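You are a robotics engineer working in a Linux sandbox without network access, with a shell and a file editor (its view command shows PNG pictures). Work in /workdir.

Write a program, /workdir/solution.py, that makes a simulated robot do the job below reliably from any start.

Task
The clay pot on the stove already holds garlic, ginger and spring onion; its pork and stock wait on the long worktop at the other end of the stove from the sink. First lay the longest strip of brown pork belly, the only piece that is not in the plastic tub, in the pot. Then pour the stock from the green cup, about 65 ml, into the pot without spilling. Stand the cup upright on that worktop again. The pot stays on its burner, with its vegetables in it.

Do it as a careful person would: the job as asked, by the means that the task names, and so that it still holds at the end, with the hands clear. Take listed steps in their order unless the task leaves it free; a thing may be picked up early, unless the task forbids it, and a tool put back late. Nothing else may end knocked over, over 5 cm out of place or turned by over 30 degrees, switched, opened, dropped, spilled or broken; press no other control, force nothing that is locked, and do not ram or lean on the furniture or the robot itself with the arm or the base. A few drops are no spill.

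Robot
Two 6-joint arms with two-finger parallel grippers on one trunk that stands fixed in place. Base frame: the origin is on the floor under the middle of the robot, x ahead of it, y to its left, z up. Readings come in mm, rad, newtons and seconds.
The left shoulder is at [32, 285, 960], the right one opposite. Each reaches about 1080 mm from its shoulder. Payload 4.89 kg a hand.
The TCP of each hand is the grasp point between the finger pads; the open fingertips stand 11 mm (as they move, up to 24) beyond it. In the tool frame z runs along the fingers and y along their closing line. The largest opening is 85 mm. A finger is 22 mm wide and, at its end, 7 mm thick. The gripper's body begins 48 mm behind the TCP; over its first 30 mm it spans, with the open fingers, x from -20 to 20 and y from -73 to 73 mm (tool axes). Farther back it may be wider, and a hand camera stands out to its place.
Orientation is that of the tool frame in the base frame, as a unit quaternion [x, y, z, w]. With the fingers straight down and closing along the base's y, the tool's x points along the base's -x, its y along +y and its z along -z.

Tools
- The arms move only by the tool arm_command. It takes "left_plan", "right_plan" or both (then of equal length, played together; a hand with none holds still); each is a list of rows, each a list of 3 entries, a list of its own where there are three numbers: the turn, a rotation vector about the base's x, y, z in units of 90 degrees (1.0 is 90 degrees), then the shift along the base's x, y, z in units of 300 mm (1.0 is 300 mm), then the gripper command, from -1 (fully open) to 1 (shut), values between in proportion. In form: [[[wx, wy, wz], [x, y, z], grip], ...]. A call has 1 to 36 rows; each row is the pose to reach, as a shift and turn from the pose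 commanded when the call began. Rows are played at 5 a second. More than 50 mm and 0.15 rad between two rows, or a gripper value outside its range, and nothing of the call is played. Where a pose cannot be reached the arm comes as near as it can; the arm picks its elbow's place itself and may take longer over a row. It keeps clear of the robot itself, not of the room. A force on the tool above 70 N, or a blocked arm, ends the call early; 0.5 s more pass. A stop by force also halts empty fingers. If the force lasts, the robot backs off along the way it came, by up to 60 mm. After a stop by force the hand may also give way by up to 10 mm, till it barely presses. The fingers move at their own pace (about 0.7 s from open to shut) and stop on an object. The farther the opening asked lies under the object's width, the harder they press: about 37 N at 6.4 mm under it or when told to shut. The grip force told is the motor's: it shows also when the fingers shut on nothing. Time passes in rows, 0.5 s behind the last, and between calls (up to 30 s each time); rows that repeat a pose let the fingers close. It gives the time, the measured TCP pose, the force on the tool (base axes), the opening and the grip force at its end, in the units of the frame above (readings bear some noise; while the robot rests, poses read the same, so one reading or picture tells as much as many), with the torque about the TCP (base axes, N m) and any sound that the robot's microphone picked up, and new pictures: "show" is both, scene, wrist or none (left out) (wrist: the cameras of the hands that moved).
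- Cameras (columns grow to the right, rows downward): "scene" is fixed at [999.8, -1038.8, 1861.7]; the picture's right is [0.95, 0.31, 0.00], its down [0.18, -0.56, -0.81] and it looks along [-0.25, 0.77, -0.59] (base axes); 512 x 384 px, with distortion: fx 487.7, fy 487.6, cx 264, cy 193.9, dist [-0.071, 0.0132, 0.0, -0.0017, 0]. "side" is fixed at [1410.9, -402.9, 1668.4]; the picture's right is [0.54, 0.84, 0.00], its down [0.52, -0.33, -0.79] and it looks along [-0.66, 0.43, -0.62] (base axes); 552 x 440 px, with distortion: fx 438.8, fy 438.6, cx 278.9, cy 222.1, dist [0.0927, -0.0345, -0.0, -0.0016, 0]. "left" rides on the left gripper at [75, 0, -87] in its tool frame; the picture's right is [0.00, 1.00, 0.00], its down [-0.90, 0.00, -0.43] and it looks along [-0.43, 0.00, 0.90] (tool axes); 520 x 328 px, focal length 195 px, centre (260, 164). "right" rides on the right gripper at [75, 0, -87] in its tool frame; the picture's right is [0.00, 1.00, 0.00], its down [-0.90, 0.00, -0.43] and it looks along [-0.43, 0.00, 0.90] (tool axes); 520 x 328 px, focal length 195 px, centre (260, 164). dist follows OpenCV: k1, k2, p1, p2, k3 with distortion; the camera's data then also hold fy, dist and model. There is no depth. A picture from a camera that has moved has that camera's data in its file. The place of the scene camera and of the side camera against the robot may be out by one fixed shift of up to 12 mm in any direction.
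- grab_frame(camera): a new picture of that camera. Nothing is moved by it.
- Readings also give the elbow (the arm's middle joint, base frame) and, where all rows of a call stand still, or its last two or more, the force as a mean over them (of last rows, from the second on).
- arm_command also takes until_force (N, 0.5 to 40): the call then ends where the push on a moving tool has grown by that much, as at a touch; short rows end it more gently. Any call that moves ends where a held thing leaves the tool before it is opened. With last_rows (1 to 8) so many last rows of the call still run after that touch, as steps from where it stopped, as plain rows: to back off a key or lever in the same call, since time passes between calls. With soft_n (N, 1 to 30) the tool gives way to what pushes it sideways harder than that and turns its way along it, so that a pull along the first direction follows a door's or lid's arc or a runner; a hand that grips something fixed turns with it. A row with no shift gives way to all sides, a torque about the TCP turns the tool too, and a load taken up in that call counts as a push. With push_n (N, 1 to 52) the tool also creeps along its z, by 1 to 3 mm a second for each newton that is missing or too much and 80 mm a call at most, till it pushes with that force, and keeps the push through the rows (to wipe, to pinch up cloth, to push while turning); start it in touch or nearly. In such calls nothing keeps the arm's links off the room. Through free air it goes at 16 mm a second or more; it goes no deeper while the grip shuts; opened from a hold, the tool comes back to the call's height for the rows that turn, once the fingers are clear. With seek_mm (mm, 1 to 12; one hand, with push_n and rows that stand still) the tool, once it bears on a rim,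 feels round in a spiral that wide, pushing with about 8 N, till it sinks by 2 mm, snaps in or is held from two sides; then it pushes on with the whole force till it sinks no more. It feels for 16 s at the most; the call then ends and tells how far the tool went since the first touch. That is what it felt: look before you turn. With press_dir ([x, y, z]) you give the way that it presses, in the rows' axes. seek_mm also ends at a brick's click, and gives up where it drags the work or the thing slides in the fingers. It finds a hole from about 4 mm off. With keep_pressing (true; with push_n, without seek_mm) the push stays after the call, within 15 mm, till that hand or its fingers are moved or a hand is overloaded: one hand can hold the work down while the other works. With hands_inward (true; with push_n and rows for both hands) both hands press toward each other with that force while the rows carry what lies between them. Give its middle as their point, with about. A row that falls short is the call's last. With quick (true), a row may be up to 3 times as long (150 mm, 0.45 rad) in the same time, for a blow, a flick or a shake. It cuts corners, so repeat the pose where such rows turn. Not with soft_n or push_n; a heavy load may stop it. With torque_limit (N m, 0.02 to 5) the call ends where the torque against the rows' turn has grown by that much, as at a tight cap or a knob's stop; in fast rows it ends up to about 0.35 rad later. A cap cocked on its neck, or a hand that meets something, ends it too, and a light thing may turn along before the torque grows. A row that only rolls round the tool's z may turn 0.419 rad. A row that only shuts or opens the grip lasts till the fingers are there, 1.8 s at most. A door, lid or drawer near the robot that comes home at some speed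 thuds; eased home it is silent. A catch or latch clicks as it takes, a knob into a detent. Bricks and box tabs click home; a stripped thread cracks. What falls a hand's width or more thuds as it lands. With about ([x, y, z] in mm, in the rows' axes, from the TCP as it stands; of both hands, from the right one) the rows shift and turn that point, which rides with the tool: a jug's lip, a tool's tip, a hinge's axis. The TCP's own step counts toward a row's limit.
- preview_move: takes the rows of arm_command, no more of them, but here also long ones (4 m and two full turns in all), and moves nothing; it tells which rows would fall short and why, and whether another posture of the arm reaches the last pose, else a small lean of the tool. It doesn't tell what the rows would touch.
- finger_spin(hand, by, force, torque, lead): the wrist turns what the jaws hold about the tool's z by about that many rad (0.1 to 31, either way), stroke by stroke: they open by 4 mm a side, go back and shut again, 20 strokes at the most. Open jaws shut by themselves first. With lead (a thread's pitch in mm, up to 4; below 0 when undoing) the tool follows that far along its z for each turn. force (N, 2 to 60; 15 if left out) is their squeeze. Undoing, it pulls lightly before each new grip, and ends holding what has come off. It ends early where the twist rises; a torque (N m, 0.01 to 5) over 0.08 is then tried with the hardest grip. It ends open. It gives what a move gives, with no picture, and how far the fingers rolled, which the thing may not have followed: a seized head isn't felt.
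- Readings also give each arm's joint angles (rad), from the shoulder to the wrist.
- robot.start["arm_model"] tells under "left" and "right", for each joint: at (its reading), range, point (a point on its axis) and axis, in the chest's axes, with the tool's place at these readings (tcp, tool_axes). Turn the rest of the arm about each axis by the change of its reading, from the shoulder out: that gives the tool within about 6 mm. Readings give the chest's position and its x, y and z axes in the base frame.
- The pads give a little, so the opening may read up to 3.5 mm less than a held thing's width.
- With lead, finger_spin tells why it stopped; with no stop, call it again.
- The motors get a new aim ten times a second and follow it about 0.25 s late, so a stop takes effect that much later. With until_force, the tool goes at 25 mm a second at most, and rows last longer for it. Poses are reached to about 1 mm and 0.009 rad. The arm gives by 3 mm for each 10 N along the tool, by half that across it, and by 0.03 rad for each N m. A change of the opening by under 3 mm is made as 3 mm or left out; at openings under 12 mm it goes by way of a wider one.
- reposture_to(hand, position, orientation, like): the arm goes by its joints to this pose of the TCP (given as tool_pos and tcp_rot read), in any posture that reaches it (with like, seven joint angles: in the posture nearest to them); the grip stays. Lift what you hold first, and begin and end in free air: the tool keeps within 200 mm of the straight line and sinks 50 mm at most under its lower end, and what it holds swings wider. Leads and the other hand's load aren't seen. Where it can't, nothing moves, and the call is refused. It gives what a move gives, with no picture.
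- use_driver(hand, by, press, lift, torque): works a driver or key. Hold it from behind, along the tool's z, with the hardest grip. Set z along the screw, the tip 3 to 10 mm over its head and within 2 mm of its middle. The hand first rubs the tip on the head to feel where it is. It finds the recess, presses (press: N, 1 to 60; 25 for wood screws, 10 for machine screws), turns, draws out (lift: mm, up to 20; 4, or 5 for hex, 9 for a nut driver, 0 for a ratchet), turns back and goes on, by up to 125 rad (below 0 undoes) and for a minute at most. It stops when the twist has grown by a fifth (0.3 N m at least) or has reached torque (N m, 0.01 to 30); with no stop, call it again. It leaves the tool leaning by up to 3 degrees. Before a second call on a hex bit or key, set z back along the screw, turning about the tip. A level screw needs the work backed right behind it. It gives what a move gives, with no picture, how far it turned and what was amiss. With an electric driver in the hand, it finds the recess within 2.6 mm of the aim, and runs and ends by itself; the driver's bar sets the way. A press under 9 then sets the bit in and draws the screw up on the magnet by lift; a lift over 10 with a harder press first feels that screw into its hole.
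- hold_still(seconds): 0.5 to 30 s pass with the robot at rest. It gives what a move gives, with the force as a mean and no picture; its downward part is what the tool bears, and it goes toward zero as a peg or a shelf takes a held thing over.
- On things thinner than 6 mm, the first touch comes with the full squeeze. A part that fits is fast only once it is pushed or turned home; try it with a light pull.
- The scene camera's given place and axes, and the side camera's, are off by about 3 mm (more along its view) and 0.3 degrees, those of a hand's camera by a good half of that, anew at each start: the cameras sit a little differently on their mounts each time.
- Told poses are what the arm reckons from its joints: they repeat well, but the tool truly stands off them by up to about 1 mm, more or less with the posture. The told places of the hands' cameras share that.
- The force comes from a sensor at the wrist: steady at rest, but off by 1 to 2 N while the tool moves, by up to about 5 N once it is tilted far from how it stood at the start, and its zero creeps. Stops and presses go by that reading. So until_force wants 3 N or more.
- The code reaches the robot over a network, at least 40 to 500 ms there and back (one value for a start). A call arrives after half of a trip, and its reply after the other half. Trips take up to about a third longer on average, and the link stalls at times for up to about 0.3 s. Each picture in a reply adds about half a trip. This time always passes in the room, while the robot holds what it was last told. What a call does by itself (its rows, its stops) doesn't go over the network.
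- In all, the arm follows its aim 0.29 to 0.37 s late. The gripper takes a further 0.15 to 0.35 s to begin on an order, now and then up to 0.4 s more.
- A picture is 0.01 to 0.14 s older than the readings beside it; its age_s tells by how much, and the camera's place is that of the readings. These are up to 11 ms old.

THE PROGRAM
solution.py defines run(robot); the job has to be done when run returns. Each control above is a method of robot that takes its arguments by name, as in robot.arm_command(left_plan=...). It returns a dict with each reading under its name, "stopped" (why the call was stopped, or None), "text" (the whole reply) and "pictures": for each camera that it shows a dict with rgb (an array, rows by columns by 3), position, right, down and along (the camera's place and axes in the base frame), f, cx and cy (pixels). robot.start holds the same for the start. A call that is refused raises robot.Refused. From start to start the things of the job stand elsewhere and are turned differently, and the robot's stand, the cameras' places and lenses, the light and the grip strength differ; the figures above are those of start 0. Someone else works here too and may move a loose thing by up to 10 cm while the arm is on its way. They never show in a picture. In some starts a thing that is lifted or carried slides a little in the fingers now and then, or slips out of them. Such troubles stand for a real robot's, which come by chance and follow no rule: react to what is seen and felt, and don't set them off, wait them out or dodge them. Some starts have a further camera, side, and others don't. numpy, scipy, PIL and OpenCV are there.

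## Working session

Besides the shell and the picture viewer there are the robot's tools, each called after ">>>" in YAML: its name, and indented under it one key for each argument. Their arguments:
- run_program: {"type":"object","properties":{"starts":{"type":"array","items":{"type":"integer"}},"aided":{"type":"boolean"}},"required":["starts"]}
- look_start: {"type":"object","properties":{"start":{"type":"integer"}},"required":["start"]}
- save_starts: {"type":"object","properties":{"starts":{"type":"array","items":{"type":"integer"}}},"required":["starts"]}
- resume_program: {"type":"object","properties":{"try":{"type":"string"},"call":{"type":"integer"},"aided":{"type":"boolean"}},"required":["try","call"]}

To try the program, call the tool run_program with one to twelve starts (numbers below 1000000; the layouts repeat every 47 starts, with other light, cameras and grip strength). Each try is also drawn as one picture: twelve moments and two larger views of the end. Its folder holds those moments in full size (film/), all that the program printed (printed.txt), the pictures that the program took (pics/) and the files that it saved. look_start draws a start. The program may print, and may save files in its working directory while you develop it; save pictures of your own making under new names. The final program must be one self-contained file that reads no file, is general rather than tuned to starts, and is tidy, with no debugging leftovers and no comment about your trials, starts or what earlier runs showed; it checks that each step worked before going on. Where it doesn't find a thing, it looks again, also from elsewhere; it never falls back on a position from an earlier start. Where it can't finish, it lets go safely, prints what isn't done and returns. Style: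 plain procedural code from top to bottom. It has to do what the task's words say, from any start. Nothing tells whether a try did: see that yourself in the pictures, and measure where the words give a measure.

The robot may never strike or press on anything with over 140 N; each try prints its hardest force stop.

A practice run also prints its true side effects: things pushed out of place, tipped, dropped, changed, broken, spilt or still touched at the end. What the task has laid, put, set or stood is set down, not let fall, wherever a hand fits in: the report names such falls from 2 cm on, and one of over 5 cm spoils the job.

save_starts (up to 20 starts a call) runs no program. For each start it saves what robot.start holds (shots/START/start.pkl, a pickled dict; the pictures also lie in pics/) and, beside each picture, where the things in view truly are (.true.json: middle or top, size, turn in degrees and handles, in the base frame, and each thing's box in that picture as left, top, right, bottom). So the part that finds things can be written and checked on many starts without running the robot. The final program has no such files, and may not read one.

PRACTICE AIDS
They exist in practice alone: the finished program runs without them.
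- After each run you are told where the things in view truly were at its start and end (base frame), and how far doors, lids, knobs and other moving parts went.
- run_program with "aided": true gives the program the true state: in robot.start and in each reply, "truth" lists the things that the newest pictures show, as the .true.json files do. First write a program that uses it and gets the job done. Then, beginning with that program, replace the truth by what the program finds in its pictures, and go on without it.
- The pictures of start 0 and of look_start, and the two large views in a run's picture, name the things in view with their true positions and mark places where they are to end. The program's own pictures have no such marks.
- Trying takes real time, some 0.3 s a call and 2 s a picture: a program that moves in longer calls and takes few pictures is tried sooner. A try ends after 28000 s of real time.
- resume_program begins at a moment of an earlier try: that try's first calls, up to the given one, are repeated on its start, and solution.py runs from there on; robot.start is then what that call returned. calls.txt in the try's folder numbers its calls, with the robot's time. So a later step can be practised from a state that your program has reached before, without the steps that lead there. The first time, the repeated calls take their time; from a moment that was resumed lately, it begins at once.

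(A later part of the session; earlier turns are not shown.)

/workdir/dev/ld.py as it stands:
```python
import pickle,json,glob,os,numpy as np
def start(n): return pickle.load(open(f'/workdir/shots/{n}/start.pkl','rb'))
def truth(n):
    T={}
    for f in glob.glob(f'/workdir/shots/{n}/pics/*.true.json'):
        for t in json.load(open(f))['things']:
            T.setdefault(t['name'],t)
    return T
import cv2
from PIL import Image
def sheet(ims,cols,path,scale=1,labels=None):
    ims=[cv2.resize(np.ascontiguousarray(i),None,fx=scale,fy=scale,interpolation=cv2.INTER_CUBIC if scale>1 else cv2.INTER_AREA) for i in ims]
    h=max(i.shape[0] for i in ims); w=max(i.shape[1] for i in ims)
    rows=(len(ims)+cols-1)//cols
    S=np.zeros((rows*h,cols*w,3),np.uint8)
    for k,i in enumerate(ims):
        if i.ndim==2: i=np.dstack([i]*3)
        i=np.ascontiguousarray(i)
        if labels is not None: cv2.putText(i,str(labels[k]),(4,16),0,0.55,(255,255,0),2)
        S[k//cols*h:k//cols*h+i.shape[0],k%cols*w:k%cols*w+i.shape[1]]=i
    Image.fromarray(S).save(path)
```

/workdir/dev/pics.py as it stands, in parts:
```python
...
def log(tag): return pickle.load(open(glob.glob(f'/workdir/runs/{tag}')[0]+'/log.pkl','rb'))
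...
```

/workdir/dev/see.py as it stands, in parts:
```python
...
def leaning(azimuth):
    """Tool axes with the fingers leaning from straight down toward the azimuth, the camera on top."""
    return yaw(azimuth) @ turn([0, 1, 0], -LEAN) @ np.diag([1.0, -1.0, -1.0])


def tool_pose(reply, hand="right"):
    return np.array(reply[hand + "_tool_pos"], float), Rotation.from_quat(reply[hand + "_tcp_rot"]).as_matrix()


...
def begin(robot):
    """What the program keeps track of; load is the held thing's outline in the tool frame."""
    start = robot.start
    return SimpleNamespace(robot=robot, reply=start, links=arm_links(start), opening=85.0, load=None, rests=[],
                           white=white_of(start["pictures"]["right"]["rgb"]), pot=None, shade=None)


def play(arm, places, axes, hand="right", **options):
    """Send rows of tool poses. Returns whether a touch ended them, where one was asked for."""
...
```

```bash
cd /workdir; cat runs/011_start152/calls.txt | cut -c1-200; cat runs/011_start152/printed.txt; ls runs/011_start152 runs/011_start152/film runs/011_start152/pics; cat solution.py; cat dev/show.py dev/pics.py dev/harvest.py dev/ds.py dev/t13.py dev/t15.py dev/t5.py
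```

```text
1 4.8 s arm_command
2 8.7 s reposture_to
3 10.3 s arm_command
4 10.5 s grab_frame
5 14.5 s arm_command
6 14.6 s grab_frame
7 18.0 s arm_command
8 18.1 s grab_frame
9 20.5 s arm_command
10 20.6 s grab_frame
11 22.5 s arm_command
12 25.9 s arm_command
13 26.0 s grab_frame
14 28.2 s arm_command
15 35.2 s arm_command
16 35.3 s grab_frame
17 38.0 s arm_command
18 42.9 s arm_command
19 44.2 s arm_command
20 46.0 s arm_command
21 48.6 s arm_command
22 50.8 s arm_command
23 51.0 s grab_frame
24 55.2 s arm_command
25 55.4 s grab_frame
26 59.4 s arm_command
27 59.5 s grab_frame
28 61.8 s arm_command
29 62.0 s grab_frame
30 63.9 s arm_command
31 67.3 s arm_command
32 67.4 s grab_frame
33 69.2 s arm_command
34 75.6 s arm_command
35 75.7 s grab_frame
36 83.9 s arm_command
37 85.7 s hold_still
38 90.7 s arm_command
39 90.8 s grab_frame
40 95.9 s arm_command
41 99.7 s arm_command
42 100.9 s arm_command
43 102.5 s arm_command
44 105.3 s arm_command
45 107.3 s arm_command
46 107.4 s grab_frame
Done.
runs/011_start152:
calls.txt
film
film.png
log.pkl
pics
printed.txt
solution.py

runs/011_start152/film:
00_0s.png
01_9s.png
02_20s.png
03_26s.png
04_43s.png
05_49s.png
06_62s.png
07_67s.png
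08_84s.png
09_91s.png
10_103s.png
11_108s.png

runs/011_start152/pics:
000_left.json
000_left.png
000_right.json
000_right.png
000_scene.json
000_scene.png
000_side.json
000_side.png
005_right.json
005_right.png
008_right.json
008_right.png
010_right.json
010_right.png
013_right.json
013_right.png
017_right.json
017_right.png
021_right.json
021_right.png
030_right.json
030_right.png
033_right.json
033_right.png
035_right.json
035_right.png
038_right.json
038_right.png
042_right.json
042_right.png
046_right.json
046_right.png
052_right.json
052_right.png
061_right.json
061_right.png
def run(robot):
    for c in ("scene", "right", "left"):
        r = robot.grab_frame(camera=c)
        print([(t["name"][:3], t["centre"], t["tilt"]) for t in r["truth"] if "ginger" in t["name"] or "long" in t["name"]])
import sys
from ld import *; from see import *
d=glob.glob(f'/workdir/runs/{sys.argv[1]}*')[0]; L=pickle.load(open(d+'/log.pkl','rb')); ims=[]; lab=[]
for i,(n,k,r,cpu) in enumerate(L):
    if len(sys.argv)>2 and 'right_tool_pos' in r:
        print(i,n[:4],len(k.get('right_plan',[])) or '',round(r['time'],1),'cpu%.1f'%cpu if cpu>.15 else '',np.round(r['right_tool_pos']).astype(int),r['right_grip_width'],r['right_wrist_force'][2],(r['stopped'] or '')[:60])
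    if 'right' in r.get('pictures',{}): ims.append(r['pictures']['right']['rgb']); lab.append(i)
sheet(ims,4,'/tmp/a.png',.7,lab)
import sys
from ld import *; from see import *
def log(tag): return pickle.load(open(glob.glob(f'/workdir/runs/{tag}')[0]+'/log.pkl','rb'))
def views(L):
    W=None; last=None
    for i,(n,k,r,cpu) in enumerate(L):
        if 'right_tool_pos' in r: last=r
        if 'right' in r.get('pictures',{}):
            if i==0 or abs(last['right_tool_pos'][2]-1320)<3 or last['right_tool_pos'][2]>1235: W=white_of(r['pictures']['right']['rgb'])
            yield i,{**last,'pictures':r['pictures']},W
"""Replays logged runs with their own solution.py and stores each finder call in data/RUN.pkl"""
import sys,os,glob,pickle,runpy,io,contextlib,numpy as np
os.makedirs('data',exist_ok=True)
for d in sorted(glob.glob('/workdir/runs/0*_start*')):
    tag=os.path.basename(d)
    if int(tag[:3])<9 or os.path.exists(f'data/{tag}.pkl') or not os.path.exists(d+'/log.pkl'): continue
    L=pickle.load(open(d+'/log.pkl','rb')); G={}
    exec(open(d+'/solution.py').read().split('import pickle, time')[0],G)
    class R:
        start=L[0][2]; Refused=type('Refused',(Exception,),{}); i=0
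        def __getattr__(s,n):
            def f(**k):
                s.i+=1; assert L[s.i][0]==n,(s.i,n); return L[s.i][2]
            return f
    r=R(); out=[]; mv=G['make_view']
    def make_view(*a):
        v=mv(*a); v['args']=a; return v
    G['make_view']=make_view
    for name in ('find_pork','find_cup','find_pot','shade_in_pot','stock_in_cup','free_spots'):
        if name not in G: continue
        def w(v,*a,f=G[name],name=name):
            x=f(v,*a); out.append((tag,r.i,name,v['args'],a,None if name=='free_spots' else x)); return x
        G[name]=w
    try:
        with contextlib.redirect_stdout(io.StringIO()): G['run'](r)
    except Exception as e: print(tag,'replay diverged',repr(e))
    pickle.dump(out,open(f'data/{tag}.pkl','wb'))
from ld import *; import see; from see import *
def calls(name=None,pat='*'):
    for f in sorted(glob.glob(f'/workdir/dev/data/{pat}.pkl')):
        for c in pickle.load(open(f,'rb')):
            if name in (None,c[2]): yield c
def layer(v,k): return np.dstack([np.uint8((v[k]+1)*127)]*3)
from ds import *
E=[]
for tag,i,name,va,a,x in calls('find_cup'):
    v=make_view(*va)
    if abs(v['position'][2]-1133)>5: continue
    n=int(tag.split('start')[1])%47; t=truth(n)['green cup']; rim=at_height(t['centre']-12*heading(t['yaw']),961)
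    f=find_cup(v,*a); E.append((f[0]-rim)[:2].round(1).tolist())
print(E)
def porkdiag(view,near,radius):
    step, z = 4, TOP_Z + PORK_SIZE[2] / 2
    brown, cells = from_above(view, "brown", at_height(near, z + 10), radius + 120, step)
    around, _ = from_above(view, "pale", at_height(near, z + 10), radius + 120, step)
    A=np.arange(0,180,10)
    core=np.array([mean_under(brown, bar(step, angle, (72, 18))) for angle in A]); border=np.array([mean_under(around, bar(step, angle, (102, 52), (88, 36))) for angle in A])
    score = np.minimum(core + 0.15, border + 0.45) + 0.3 * core; score[:,gap(cells, near) > radius] = -1; out=[]
    for k in range(2):
        j=np.unravel_index(score.argmax(),score.shape); place=at_height(cells[j[1:]],z); angle=A[j[0]]; s=score[j]; score[:,gap(cells,place)<100]=-1
        x = fit_outline(view, "brown", lambda x: pork_shape(place + [x[0], x[1], 0], angle + x[2]), [5, 5, 5])
        place, angle = place + [x[0], x[1], 0], angle + x[2]
        out.append((place[:2],angle,s,core[j],border[j],*agreement(view, "brown", pork_shape(place, angle))))
    return out
for tag,i,name,va,a,x in calls('find_pork'):
    v=make_view(*va); n=int(tag.split('start')[1])%47; t=truth(n)['long pork belly strip']; c=np.array(t['centre'][:2])
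    d=porkdiag(v,*a)
    print(tag[-3:],i,int(v['position'][2]),((d[0][0]-c)@yaw(t['yaw'])[:2,:2]).round().astype(int),int(wrap(d[0][1]-t['yaw'],180)),np.round(d[0][2:],2),np.round(d[1][2:],2) if d[1][2]>.3 else '')
from ds import *
for tag,i,name,va,a,x in calls():
    if name in ('find_pork','find_cup'):
        y=getattr(see,name)(make_view(*va),*a)
        if y is None or x is None or gap(x[0],y[0])>5: print(tag,i,name,x is not None,y and y[0].round())
for d in ['006_start1','007_start2','007_start3','007_start4','007_start5','007_start6']:
    L=pickle.load(open(f'../runs/{d}/log.pkl','rb')); n=int(d[-1]); W=white_of(start(n)['pictures']['right']['rgb']); T=truth(n)
    for r in L:
        if 'right' in r['pictures'] and r['right_tool_pos'][2]<970 and r['right_grip_width']>20 and r['right_gripper_force']<5:
            v=make_view(r,'right',W); cup=r['right_grip_width']<30
            p=at_height(T['green cup']['centre']-12*heading(127),961) if cup else np.array(T['long pork belly strip']['centre'])
            f=(find_cup if cup else find_pork)(v,p,60); print(d,cup,f and (f[0]-p)[:2].round(1),f and np.round(agreement(v,'green',cup_shape(f[0])) if cup else agreement(v,'brown',pork_shape(*f)),2))
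from ld import *; from see import *
import time
L=pickle.load(open('../runs/006_start1/log.pkl','rb'))
ims=[]
for r in (start(41),L[1],L[4],L[12],L[15],L[11]):
    v=make_view(r,'right'); im=(255*(v['rgb']/255.)**.6).astype(np.uint8)
    cv2.drawContours(im,cv2.findContours((v['seen']<.5).astype(np.uint8),cv2.RETR_LIST,cv2.CHAIN_APPROX_NONE)[0],-1,(255,0,0),1); ims.append(im[150:])
sheet(ims,3,'/tmp/a.png',1)
near=np.array([650,-200,0.])
for cam in ('scene','side','right','left'):
    E={'pork':[],'cup':[],'pot':[]}; t0=time.time()
    for n in range(0,60):
        s=start(n); T=truth(n)
        if cam not in s['pictures']: continue
        v=make_view(s,cam)
        k=find_pot(v,np.array([650,0,0.]),650); E['pot'].append(gap(k,T['clay pot']['centre']) if k is not None else np.nan)
        if cam=='left': continue
        p=find_pork(v,near,500); E['pork'].append(gap(p[0],T['long pork belly strip']['centre']) if p else np.nan)
        c=find_cup(v,near,500); t=T['green cup']; E['cup'].append(gap(c,t['centre']-12*heading(t['yaw'])) if c is not None else np.nan)
    for k,e in E.items():
        e=np.array(e)
        if len(e): print(cam,k,'missed',np.flatnonzero(np.isnan(e)) if np.isnan(e).sum()<15 else np.isnan(e).sum(),'median',np.nanmedian(e).round(1),'bad',[(int(i),int(e[i])) for i in np.flatnonzero(e>20)])
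    print(time.time()-t0)
```

```bash
cd /workdir/dev; python show.py 011_start152 v; python - <<'E'
from PIL import Image
import numpy as np
ims=[Image.open(f'/workdir/runs/011_start152/pics/{n}_right.png').convert('RGB') for n in ('005','030','046','052')]
W=Image.new('RGB',(1560,984))
for i,im in enumerate(ims):
    W.paste(im.resize((780,492),Image.LANCZOS),((i%2)*780,(i//2)*492))
W.save('/tmp/b.png')
E
```

```text
0 star  0.0  [ 351 -164 1327] 85.2 0.0 
1 arm_  4.8  [ 351 -164 1327] 85.2 0.0 
2 repo  8.7  [ 699  135 1170] 85.2 -2.9 
3 arm_ 4 10.3  [ 699  135 1170] 85.2 -2.8 
5 arm_ 15 14.5  [ 507 -274 1320] 85.2 -2.5 
7 arm_ 11 18.0 cpu0.3 [ 625 -416 1100] 75.1 -2.1 
9 arm_ 7 20.5  [ 682 -358  998] 75.1 -2.4 
11 arm_ 5 22.5  [ 688 -352  986] 75.1 -2.2 
12 arm_ 13 25.9  [ 710 -326  943] 75.1 -2.7 
14 arm_ 2 28.2  [ 710 -326  944] 39.3 0.1 
15 arm_ 31 35.2  [ 793  235 1139] 39.3 -5.2 
17 arm_ 9 38.0  [ 807  246 1032] 39.3 -5.2 
18 arm_ 31 42.9  [805 245 996] 39.3 -3.2 stopped in row 22 (right hand): the force on the tool change
19 arm_ 13 44.2  [805 245 996] 39.3 -2.8 stopped in row 3 (right hand): the force on the tool changed
20 arm_ 2 46.0  [806 245 995] 75.1 -2.6 
21 arm_ 9 48.6  [ 794  234 1141] 75.7 -3.2 
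22 arm_ 7 50.8  [ 699  151 1170] 85.2 -2.7 
24 arm_ 16 55.2 cpu0.2 [ 507 -274 1320] 85.2 -2.6 
26 arm_ 15 59.4 cpu0.2 [ 936 -300 1120] 25.6 -1.9 
28 arm_ 7 61.8  [1013 -274 1018] 25.6 -1.7 
30 arm_ 5 63.9  [1024 -271 1006] 25.6 -1.7 
31 arm_ 13 67.3  [1056 -259  963] 25.6 -1.8 
33 arm_ 2 69.2  [1056 -259  964] 7.2 -0.7 
34 arm_ 28 75.6  [ 847  164 1139] 7.2 -4.8 
36 arm_ 36 83.9  [ 780  235 1168] 7.2 -7.4 
37 hold  85.7  [ 779  235 1168] 7.2 -7.5 
38 arm_ 21 90.7  [ 848  164 1140] 7.2 -4.5 
40 arm_ 21 95.9  [ 866 -170  991] 7.2 -3.5 
41 arm_ 30 99.7  [ 866 -170  966] 7.2 -3.7 stopped in row 16 (right hand): the force on the tool change
42 arm_ 17 100.9  [ 866 -170  966] 7.2 -3.9 stopped in row 3 (right hand): the force on the tool changed
43 arm_ 2 102.5  [ 867 -170  966] 26.4 -2.4 
44 arm_ 10 105.3  [ 866 -170 1140] 26.4 -3.0 
45 arm_ 6 107.3  [ 816 -205 1219] 26.4 -3.1 
```

View /tmp/b.png

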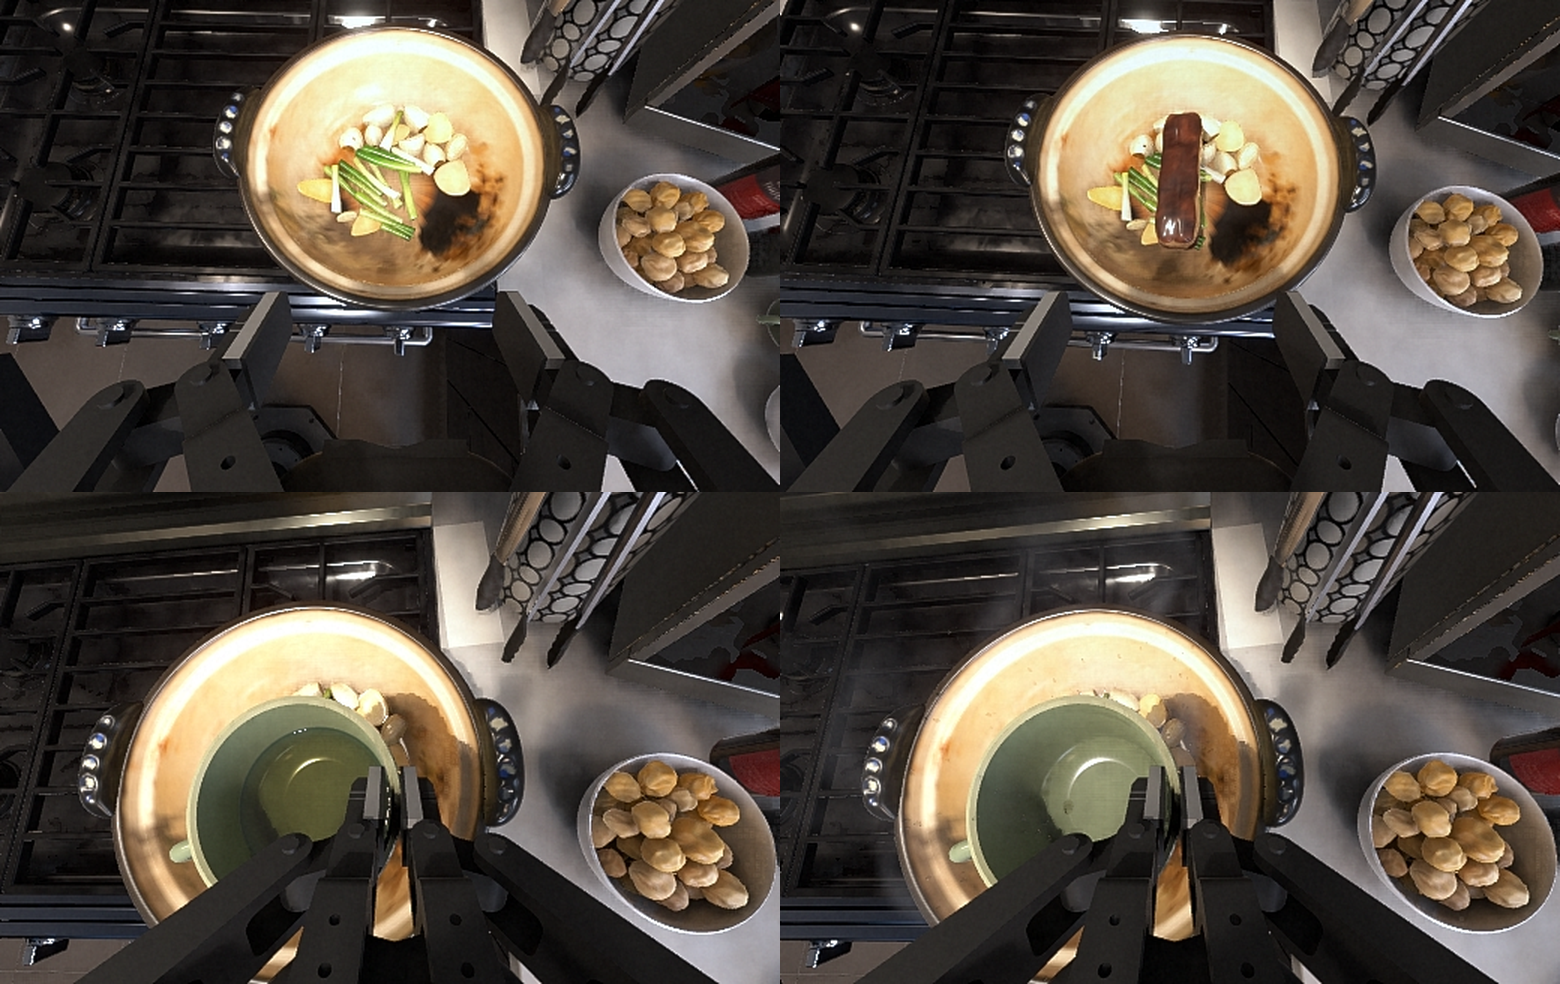

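View /workdir/runs/011_start152/film.png

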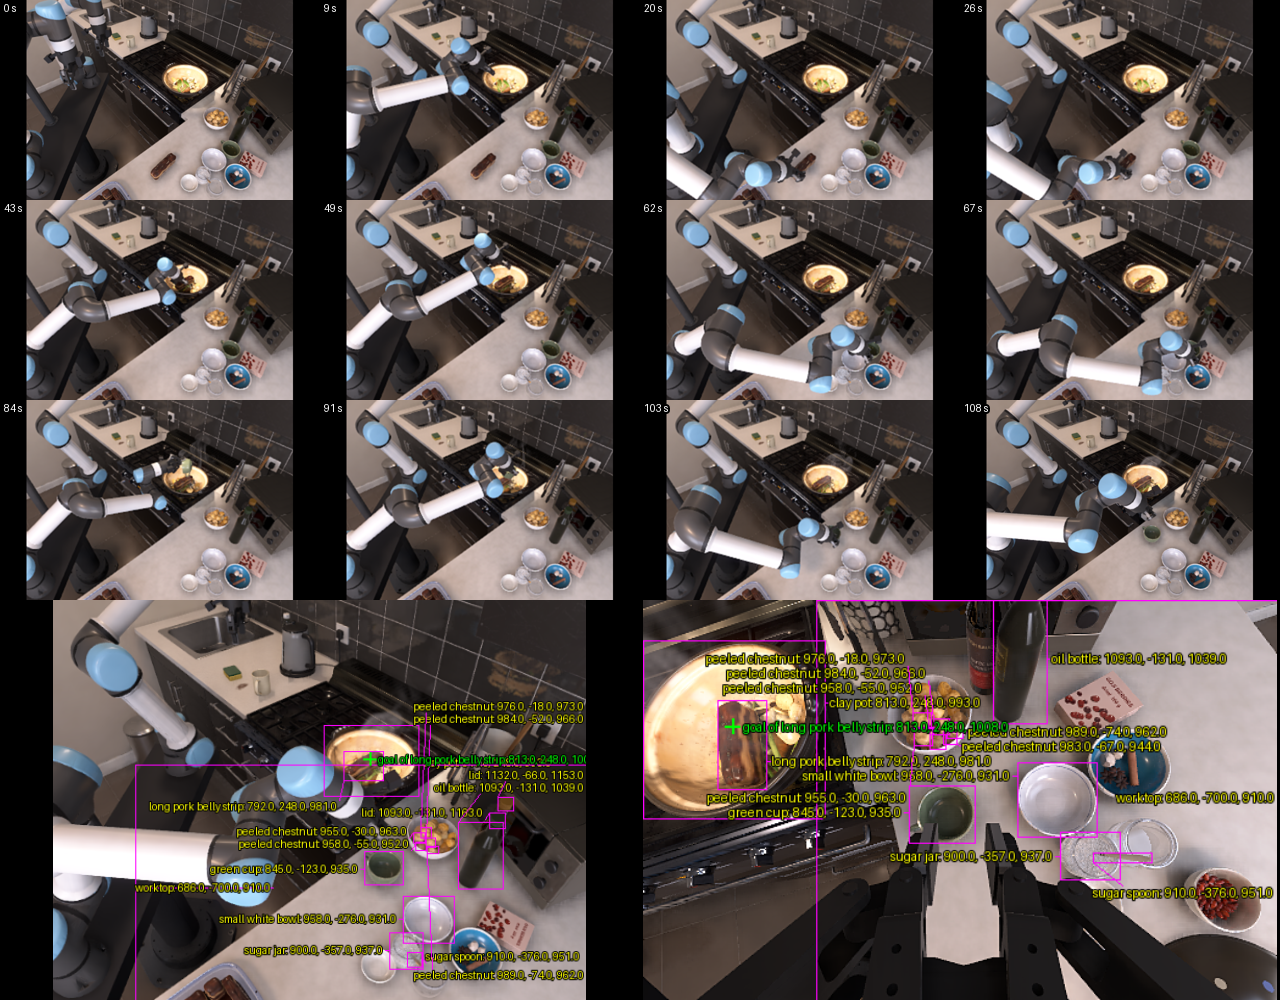

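```bash
cd /workdir/dev; cat > t17.py <<'E'
from pics import *
import sys
ims=[];lab=[]
for d in sorted(glob.glob('/workdir/runs/011_start*')):
    L=pickle.load(open(d+'/log.pkl','rb'))
    if len(L)<40: continue
    r=L[-1][2]
    if 'pictures' not in r or 'right' not in r['pictures']: continue
    im=r['pictures']['right']['rgb'][10:190,0:200]
    ims.append(cv2.resize(im,None,fx=2,fy=2,interpolation=cv2.INTER_CUBIC)); lab.append(d[-3:])
sheet(ims,4,'/tmp/a.png',1,lab)
E
python t17.py
```

```text
(no output)
```

View /tmp/a.png

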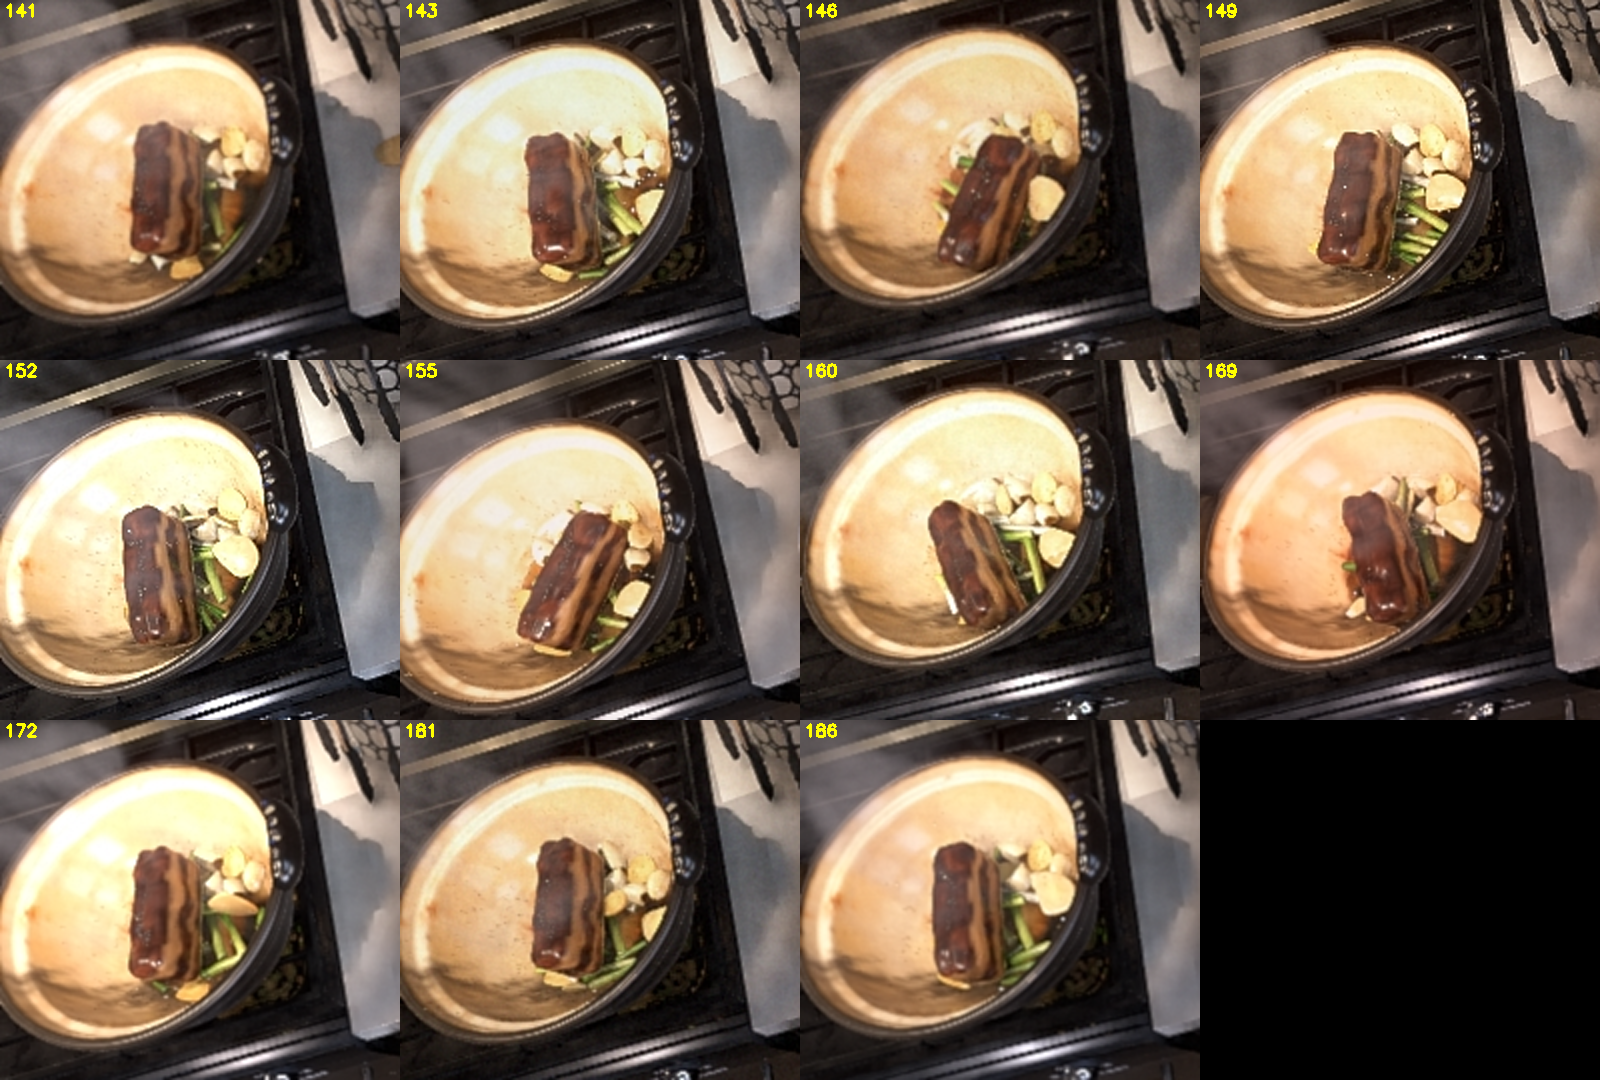

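```bash
cd /workdir/dev; python - <<'E'
from pics import *
L=log('011_start141')
ims=[r['pictures']['right']['rgb'] for n,k,r,c in L if 'right' in r.get('pictures',{})]
print(len(ims))
sheet([ims[1],ims[7],ims[-3],ims[-2],ims[-1],ims[8]],2,'/tmp/a.png',1.5)
E
```

```text
15
```

View /tmp/a.png

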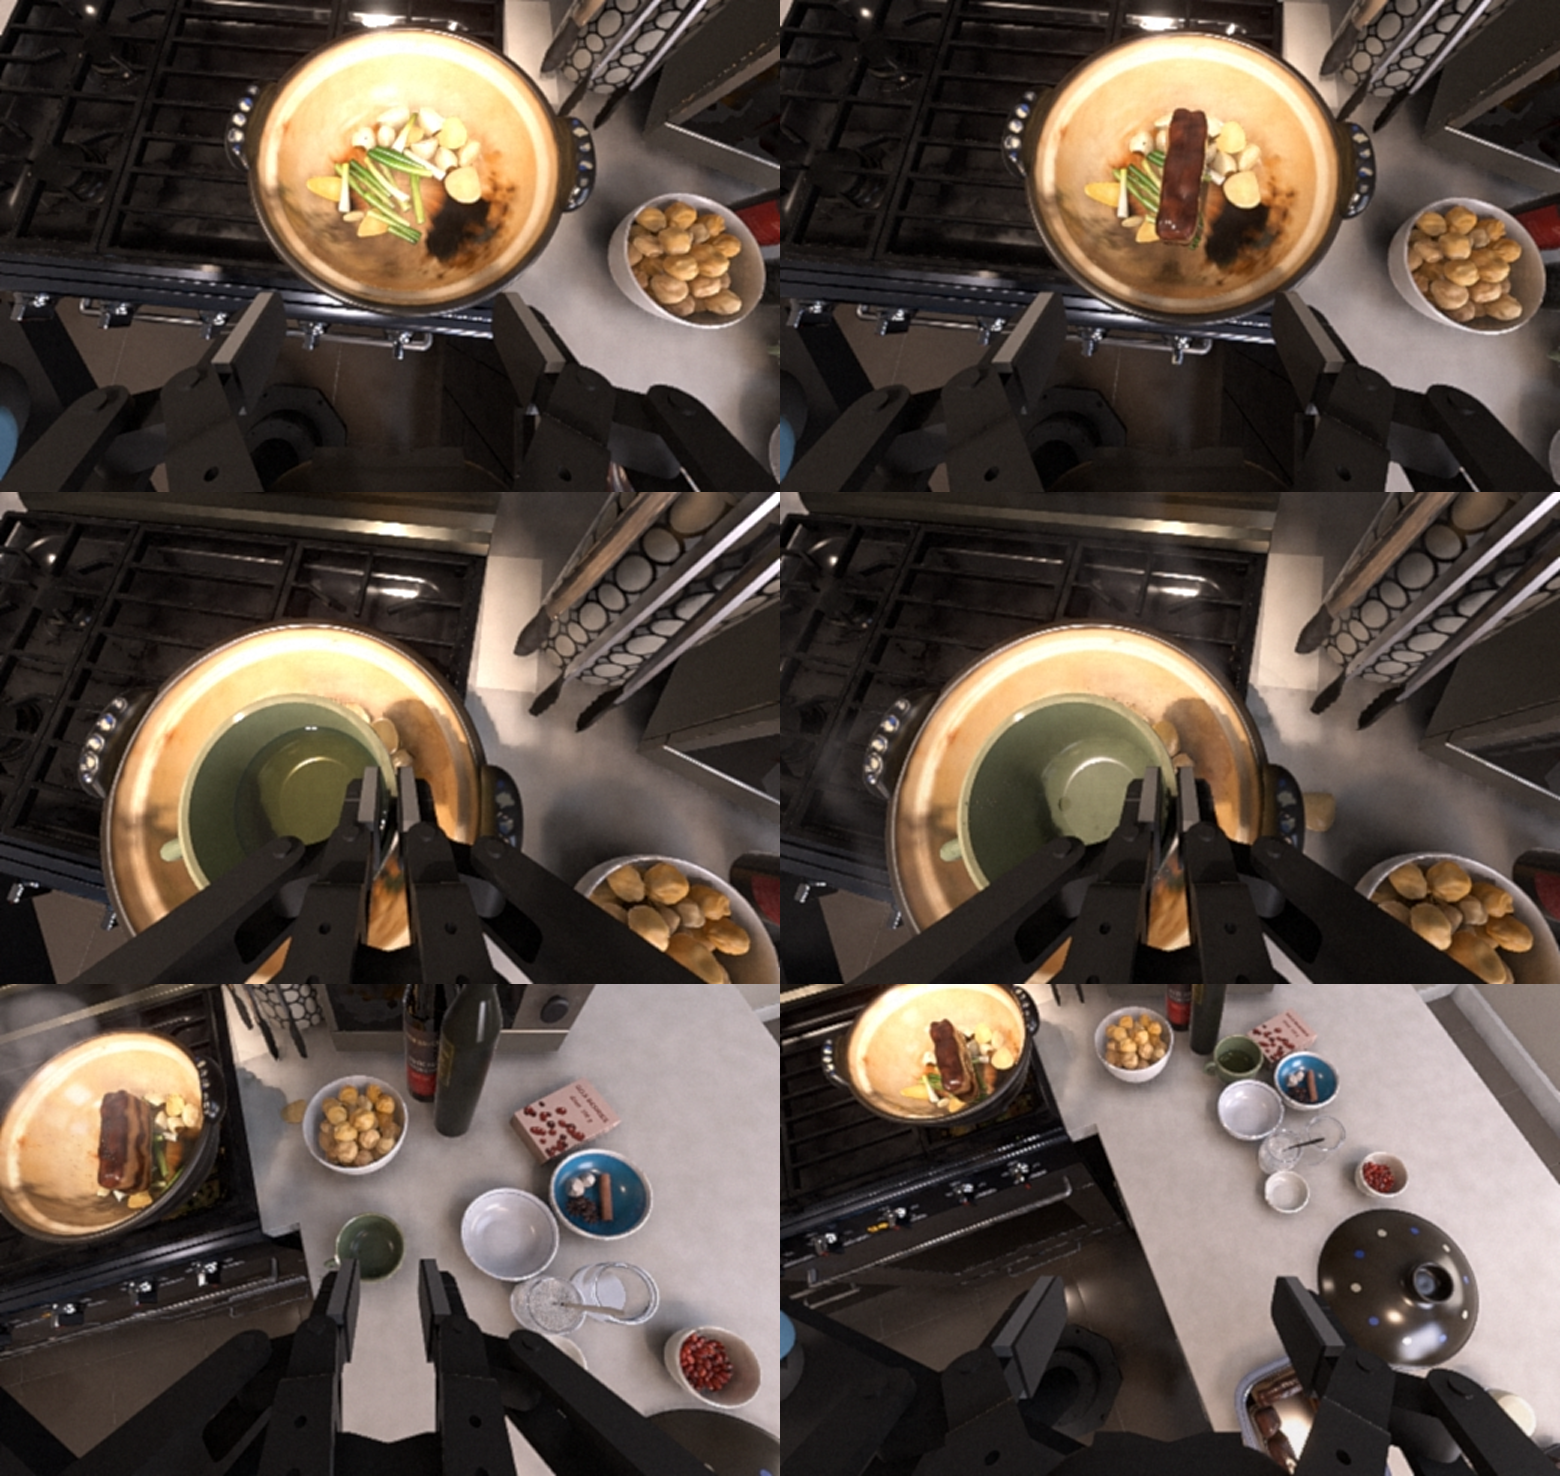

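```bash
cd /workdir/dev; python show.py 011_start141 v | tail -14; cat > probe_pour.py <<'E'

import pickle
def run(robot):
    L = pickle.load(open('/workdir/runs/011_start141/log.pkl','rb'))
    arm = begin(robot) if 'arm_model' in robot.start else None
    r = robot.hold_still(seconds=0.5)
    arm = SimpleNamespace(robot=robot, reply=r, opening=0.0, load=None)
    pot = np.array([r['right_tool_pos'][0]-35, r['right_tool_pos'][1]+85, 1000])
    axes = leaning(-70)
    place = pot + [-110, 250, 250]
    robot.reposture_to(hand='left', position=place.tolist(), orientation=Rotation.from_matrix(axes).as_quat().tolist())
    here, now = tool_pose(L[34][2])
    rows = L[36][1]['right_plan']
    P = np.array([here + 300*np.array(x[1]) for x in rows]); A = np.array([Rotation.from_rotvec(np.array(x[0])*np.pi/2).as_matrix() @ now for x in rows])
    ims=[robot.grab_frame(camera='left')['pictures']['left']['rgb']]
    for a,b in ((0,12),(12,16),(16,19),(19,22),(22,25),(25,28),(28,32),(32,36)):
        play(arm,P[a:b],A[a:b])
        g=robot.grab_frame(camera='left'); ims.append(g['pictures']['left']['rgb'])
        print(b, arm.reply['right_wrist_force'], arm.reply['text'][-200:] if 'sound' in arm.reply['text'] else '', [(t['name'][:4],t['centre'],t['tilt']) for t in g['truth'] if any(w in t['name'] for w in ('ginger','long','clay pot'))])
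    for _ in range(3):
        robot.hold_still(seconds=2); ims.append(robot.grab_frame(camera='left')['pictures']['left']['rgb'])
    pickle.dump(ims,open('ims.pkl','wb'))
E
cat see.py probe_pour.py > ../solution.py
```

```text
28 arm_ 7 61.7  [ 944 -274 1018] 26.0 2.3 
30 arm_ 5 63.7  [ 954 -270 1006] 26.0 1.8 
31 arm_ 13 67.1  [ 986 -257  963] 26.0 1.8 
33 arm_ 2 69.1  [ 985 -257  963] 7.8 3.3 
34 arm_ 27 75.3  [ 808  188 1139] 7.1 -0.8 
36 arm_ 35 83.4  [ 718  238 1168] 7.1 1.8 
37 hold  85.0  [ 718  238 1168] 7.1 1.8 
38 arm_ 21 90.0  [ 807  188 1140] 7.1 -0.5 
40 arm_ 21 95.1  [ 798 -170  991] 7.1 0.3 
41 arm_ 29 98.8  [ 797 -170  965] 7.1 2.5 stopped in row 15 (right hand): the force on the tool change
42 arm_ 17 100.1  [ 797 -170  965] 7.1 2.9 stopped in row 3 (right hand): the force on the tool changed
43 arm_ 2 101.9  [ 797 -170  965] 26.4 1.7 
44 arm_ 10 104.7  [ 798 -169 1140] 26.4 1.8 
45 arm_ 6 106.7  [ 747 -207 1218] 26.4 1.7 
```

>>> resume_program:
  try: "011_start141"
  call: 35
  aided: true

```text
start 141: the program ran to its end; ended at 103 s after 25 calls; force stops 0; side effects: green cup tipped; green cup is still touched; picture: runs/015_start141/film.png
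truly, at the start (base frame, mm): long pork belly strip middle [692.0, -145.0, 934.0], turned 60.0 degrees; clay pot middle [742.0, 248.0, 993.0], turned -135.0 degrees; green cup middle [973.0, -207.0, 935.0], turned 127.0 degrees; worktop top [615.0, -700.0, 910.0], turned -135.0 degrees; ginger slice middle [670.0, 301.0, 963.0], turned -146.0 degrees; oven dial middle [439.0, 286.0, 866.0], turned to 0.0 degrees (shut 0.0, open 270.0); garlic clove middle [672.0, 256.0, 954.0], turned 156.0 degrees; spring onion piece middle [684.0, 288.0, 959.0], turned 50.0 degrees
truly, at the end (base frame, mm): long pork belly strip middle [740.0, 251.0, 986.0], turned 42.0 degrees; clay pot middle [742.0, 248.0, 993.0], turned -135.0 degrees; green cup middle [756.0, 238.0, 1120.0], turned -65.0 degrees; spring onion piece middle [729.0, 268.0, 958.0], turned 88.0 degrees; spring onion piece middle [702.0, 228.0, 953.0], turned 95.0 degrees; spring onion piece middle [715.0, 211.0, 953.0], turned 92.0 degrees; spring onion piece middle [755.0, 271.0, 958.0], turned 114.0 degrees; spring onion piece middle [733.0, 255.0, 952.0], turned 77.0 degrees; spring onion piece middle [747.0, 226.0, 953.0], turned 58.0 degrees; spring onion piece middle [705.0, 286.0, 954.0], turned -84.0 degrees; ginger slice middle [682.0, 235.0, 953.0], turned 137.0 degrees; garlic clove middle [698.0, 271.0, 953.0], turned -107.0 degrees; spring onion piece middle [715.0, 288.0, 954.0], turned 90.0 degrees; spring onion piece middle [700.0, 184.0, 955.0], turned -42.0 degrees; spring onion piece middle [762.0, 279.0, 956.0], turned 110.0 degrees; ginger slice middle [671.0, 277.0, 954.0], turned -50.0 degrees
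truly, parts that move: oven dial turns from 0 (shut) to 270 (open) degrees: 0 at the start, 0 to 0 on the way, 0 at the end
12 [0.1, -0.2, -0.5]  [('long', [741.0, 249.0, 986.0], 2), ('clay', [742.0, 248.0, 993.0], 0), ('ging', [799.0, 204.0, 953.0], 7), ('ging', [831.0, 260.0, 961.0], 18)]
16 [0.3, -0.2, 0.4]  [('long', [741.0, 249.0, 986.0], 2), ('clay', [742.0, 248.0, 993.0], 0), ('ging', [831.0, 260.0, 961.0], 18)]
19 [0.5, 0.3, 0.9]  [('long', [741.0, 249.0, 986.0], 2), ('clay', [742.0, 248.0, 993.0], 0), ('ging', [831.0, 260.0, 961.0], 18)]
22 [0.2, -0.1, 0.9]  [('long', [741.0, 249.0, 986.0], 2), ('clay', [742.0, 248.0, 993.0], 0), ('ging', [830.0, 260.0, 961.0], 18)]
25 [0.3, -0.1, 1.2]  [('long', [741.0, 249.0, 986.0], 3), ('clay', [742.0, 248.0, 993.0], 0), ('ging', [830.0, 260.0, 961.0], 18)]
28 [0.4, -0.2, 2.0]  [('long', [741.0, 250.0, 986.0], 3), ('clay', [742.0, 248.0, 993.0], 0), ('ging', [678.0, 237.0, 964.0], 89)]
32 [0.3, -0.2, 2.5]  [('long', [741.0, 250.0, 986.0], 3), ('clay', [742.0, 248.0, 993.0], 0), ('ging', [675.0, 232.0, 956.0], 12)]
36 [0.2, 0.0, 2.4]  [('long', [741.0, 250.0, 986.0], 3), ('clay', [742.0, 248.0, 993.0], 0), ('ging', [673.0, 229.0, 953.0], 5), ('ging', [677.0, 285.0, 955.0], 11)]
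```

```bash
cd /workdir/dev; python - <<'E'
from pics import *
ims=pickle.load(open('../runs/015_start141/ims.pkl','rb'))
sheet([cv2.resize(i[10:230,130:390],None,fx=1.6,fy=1.6,interpolation=cv2.INTER_CUBIC) for i in ims],4,'/tmp/a.png',1,list(range(len(ims))))
E
```

```text
(no output)
```

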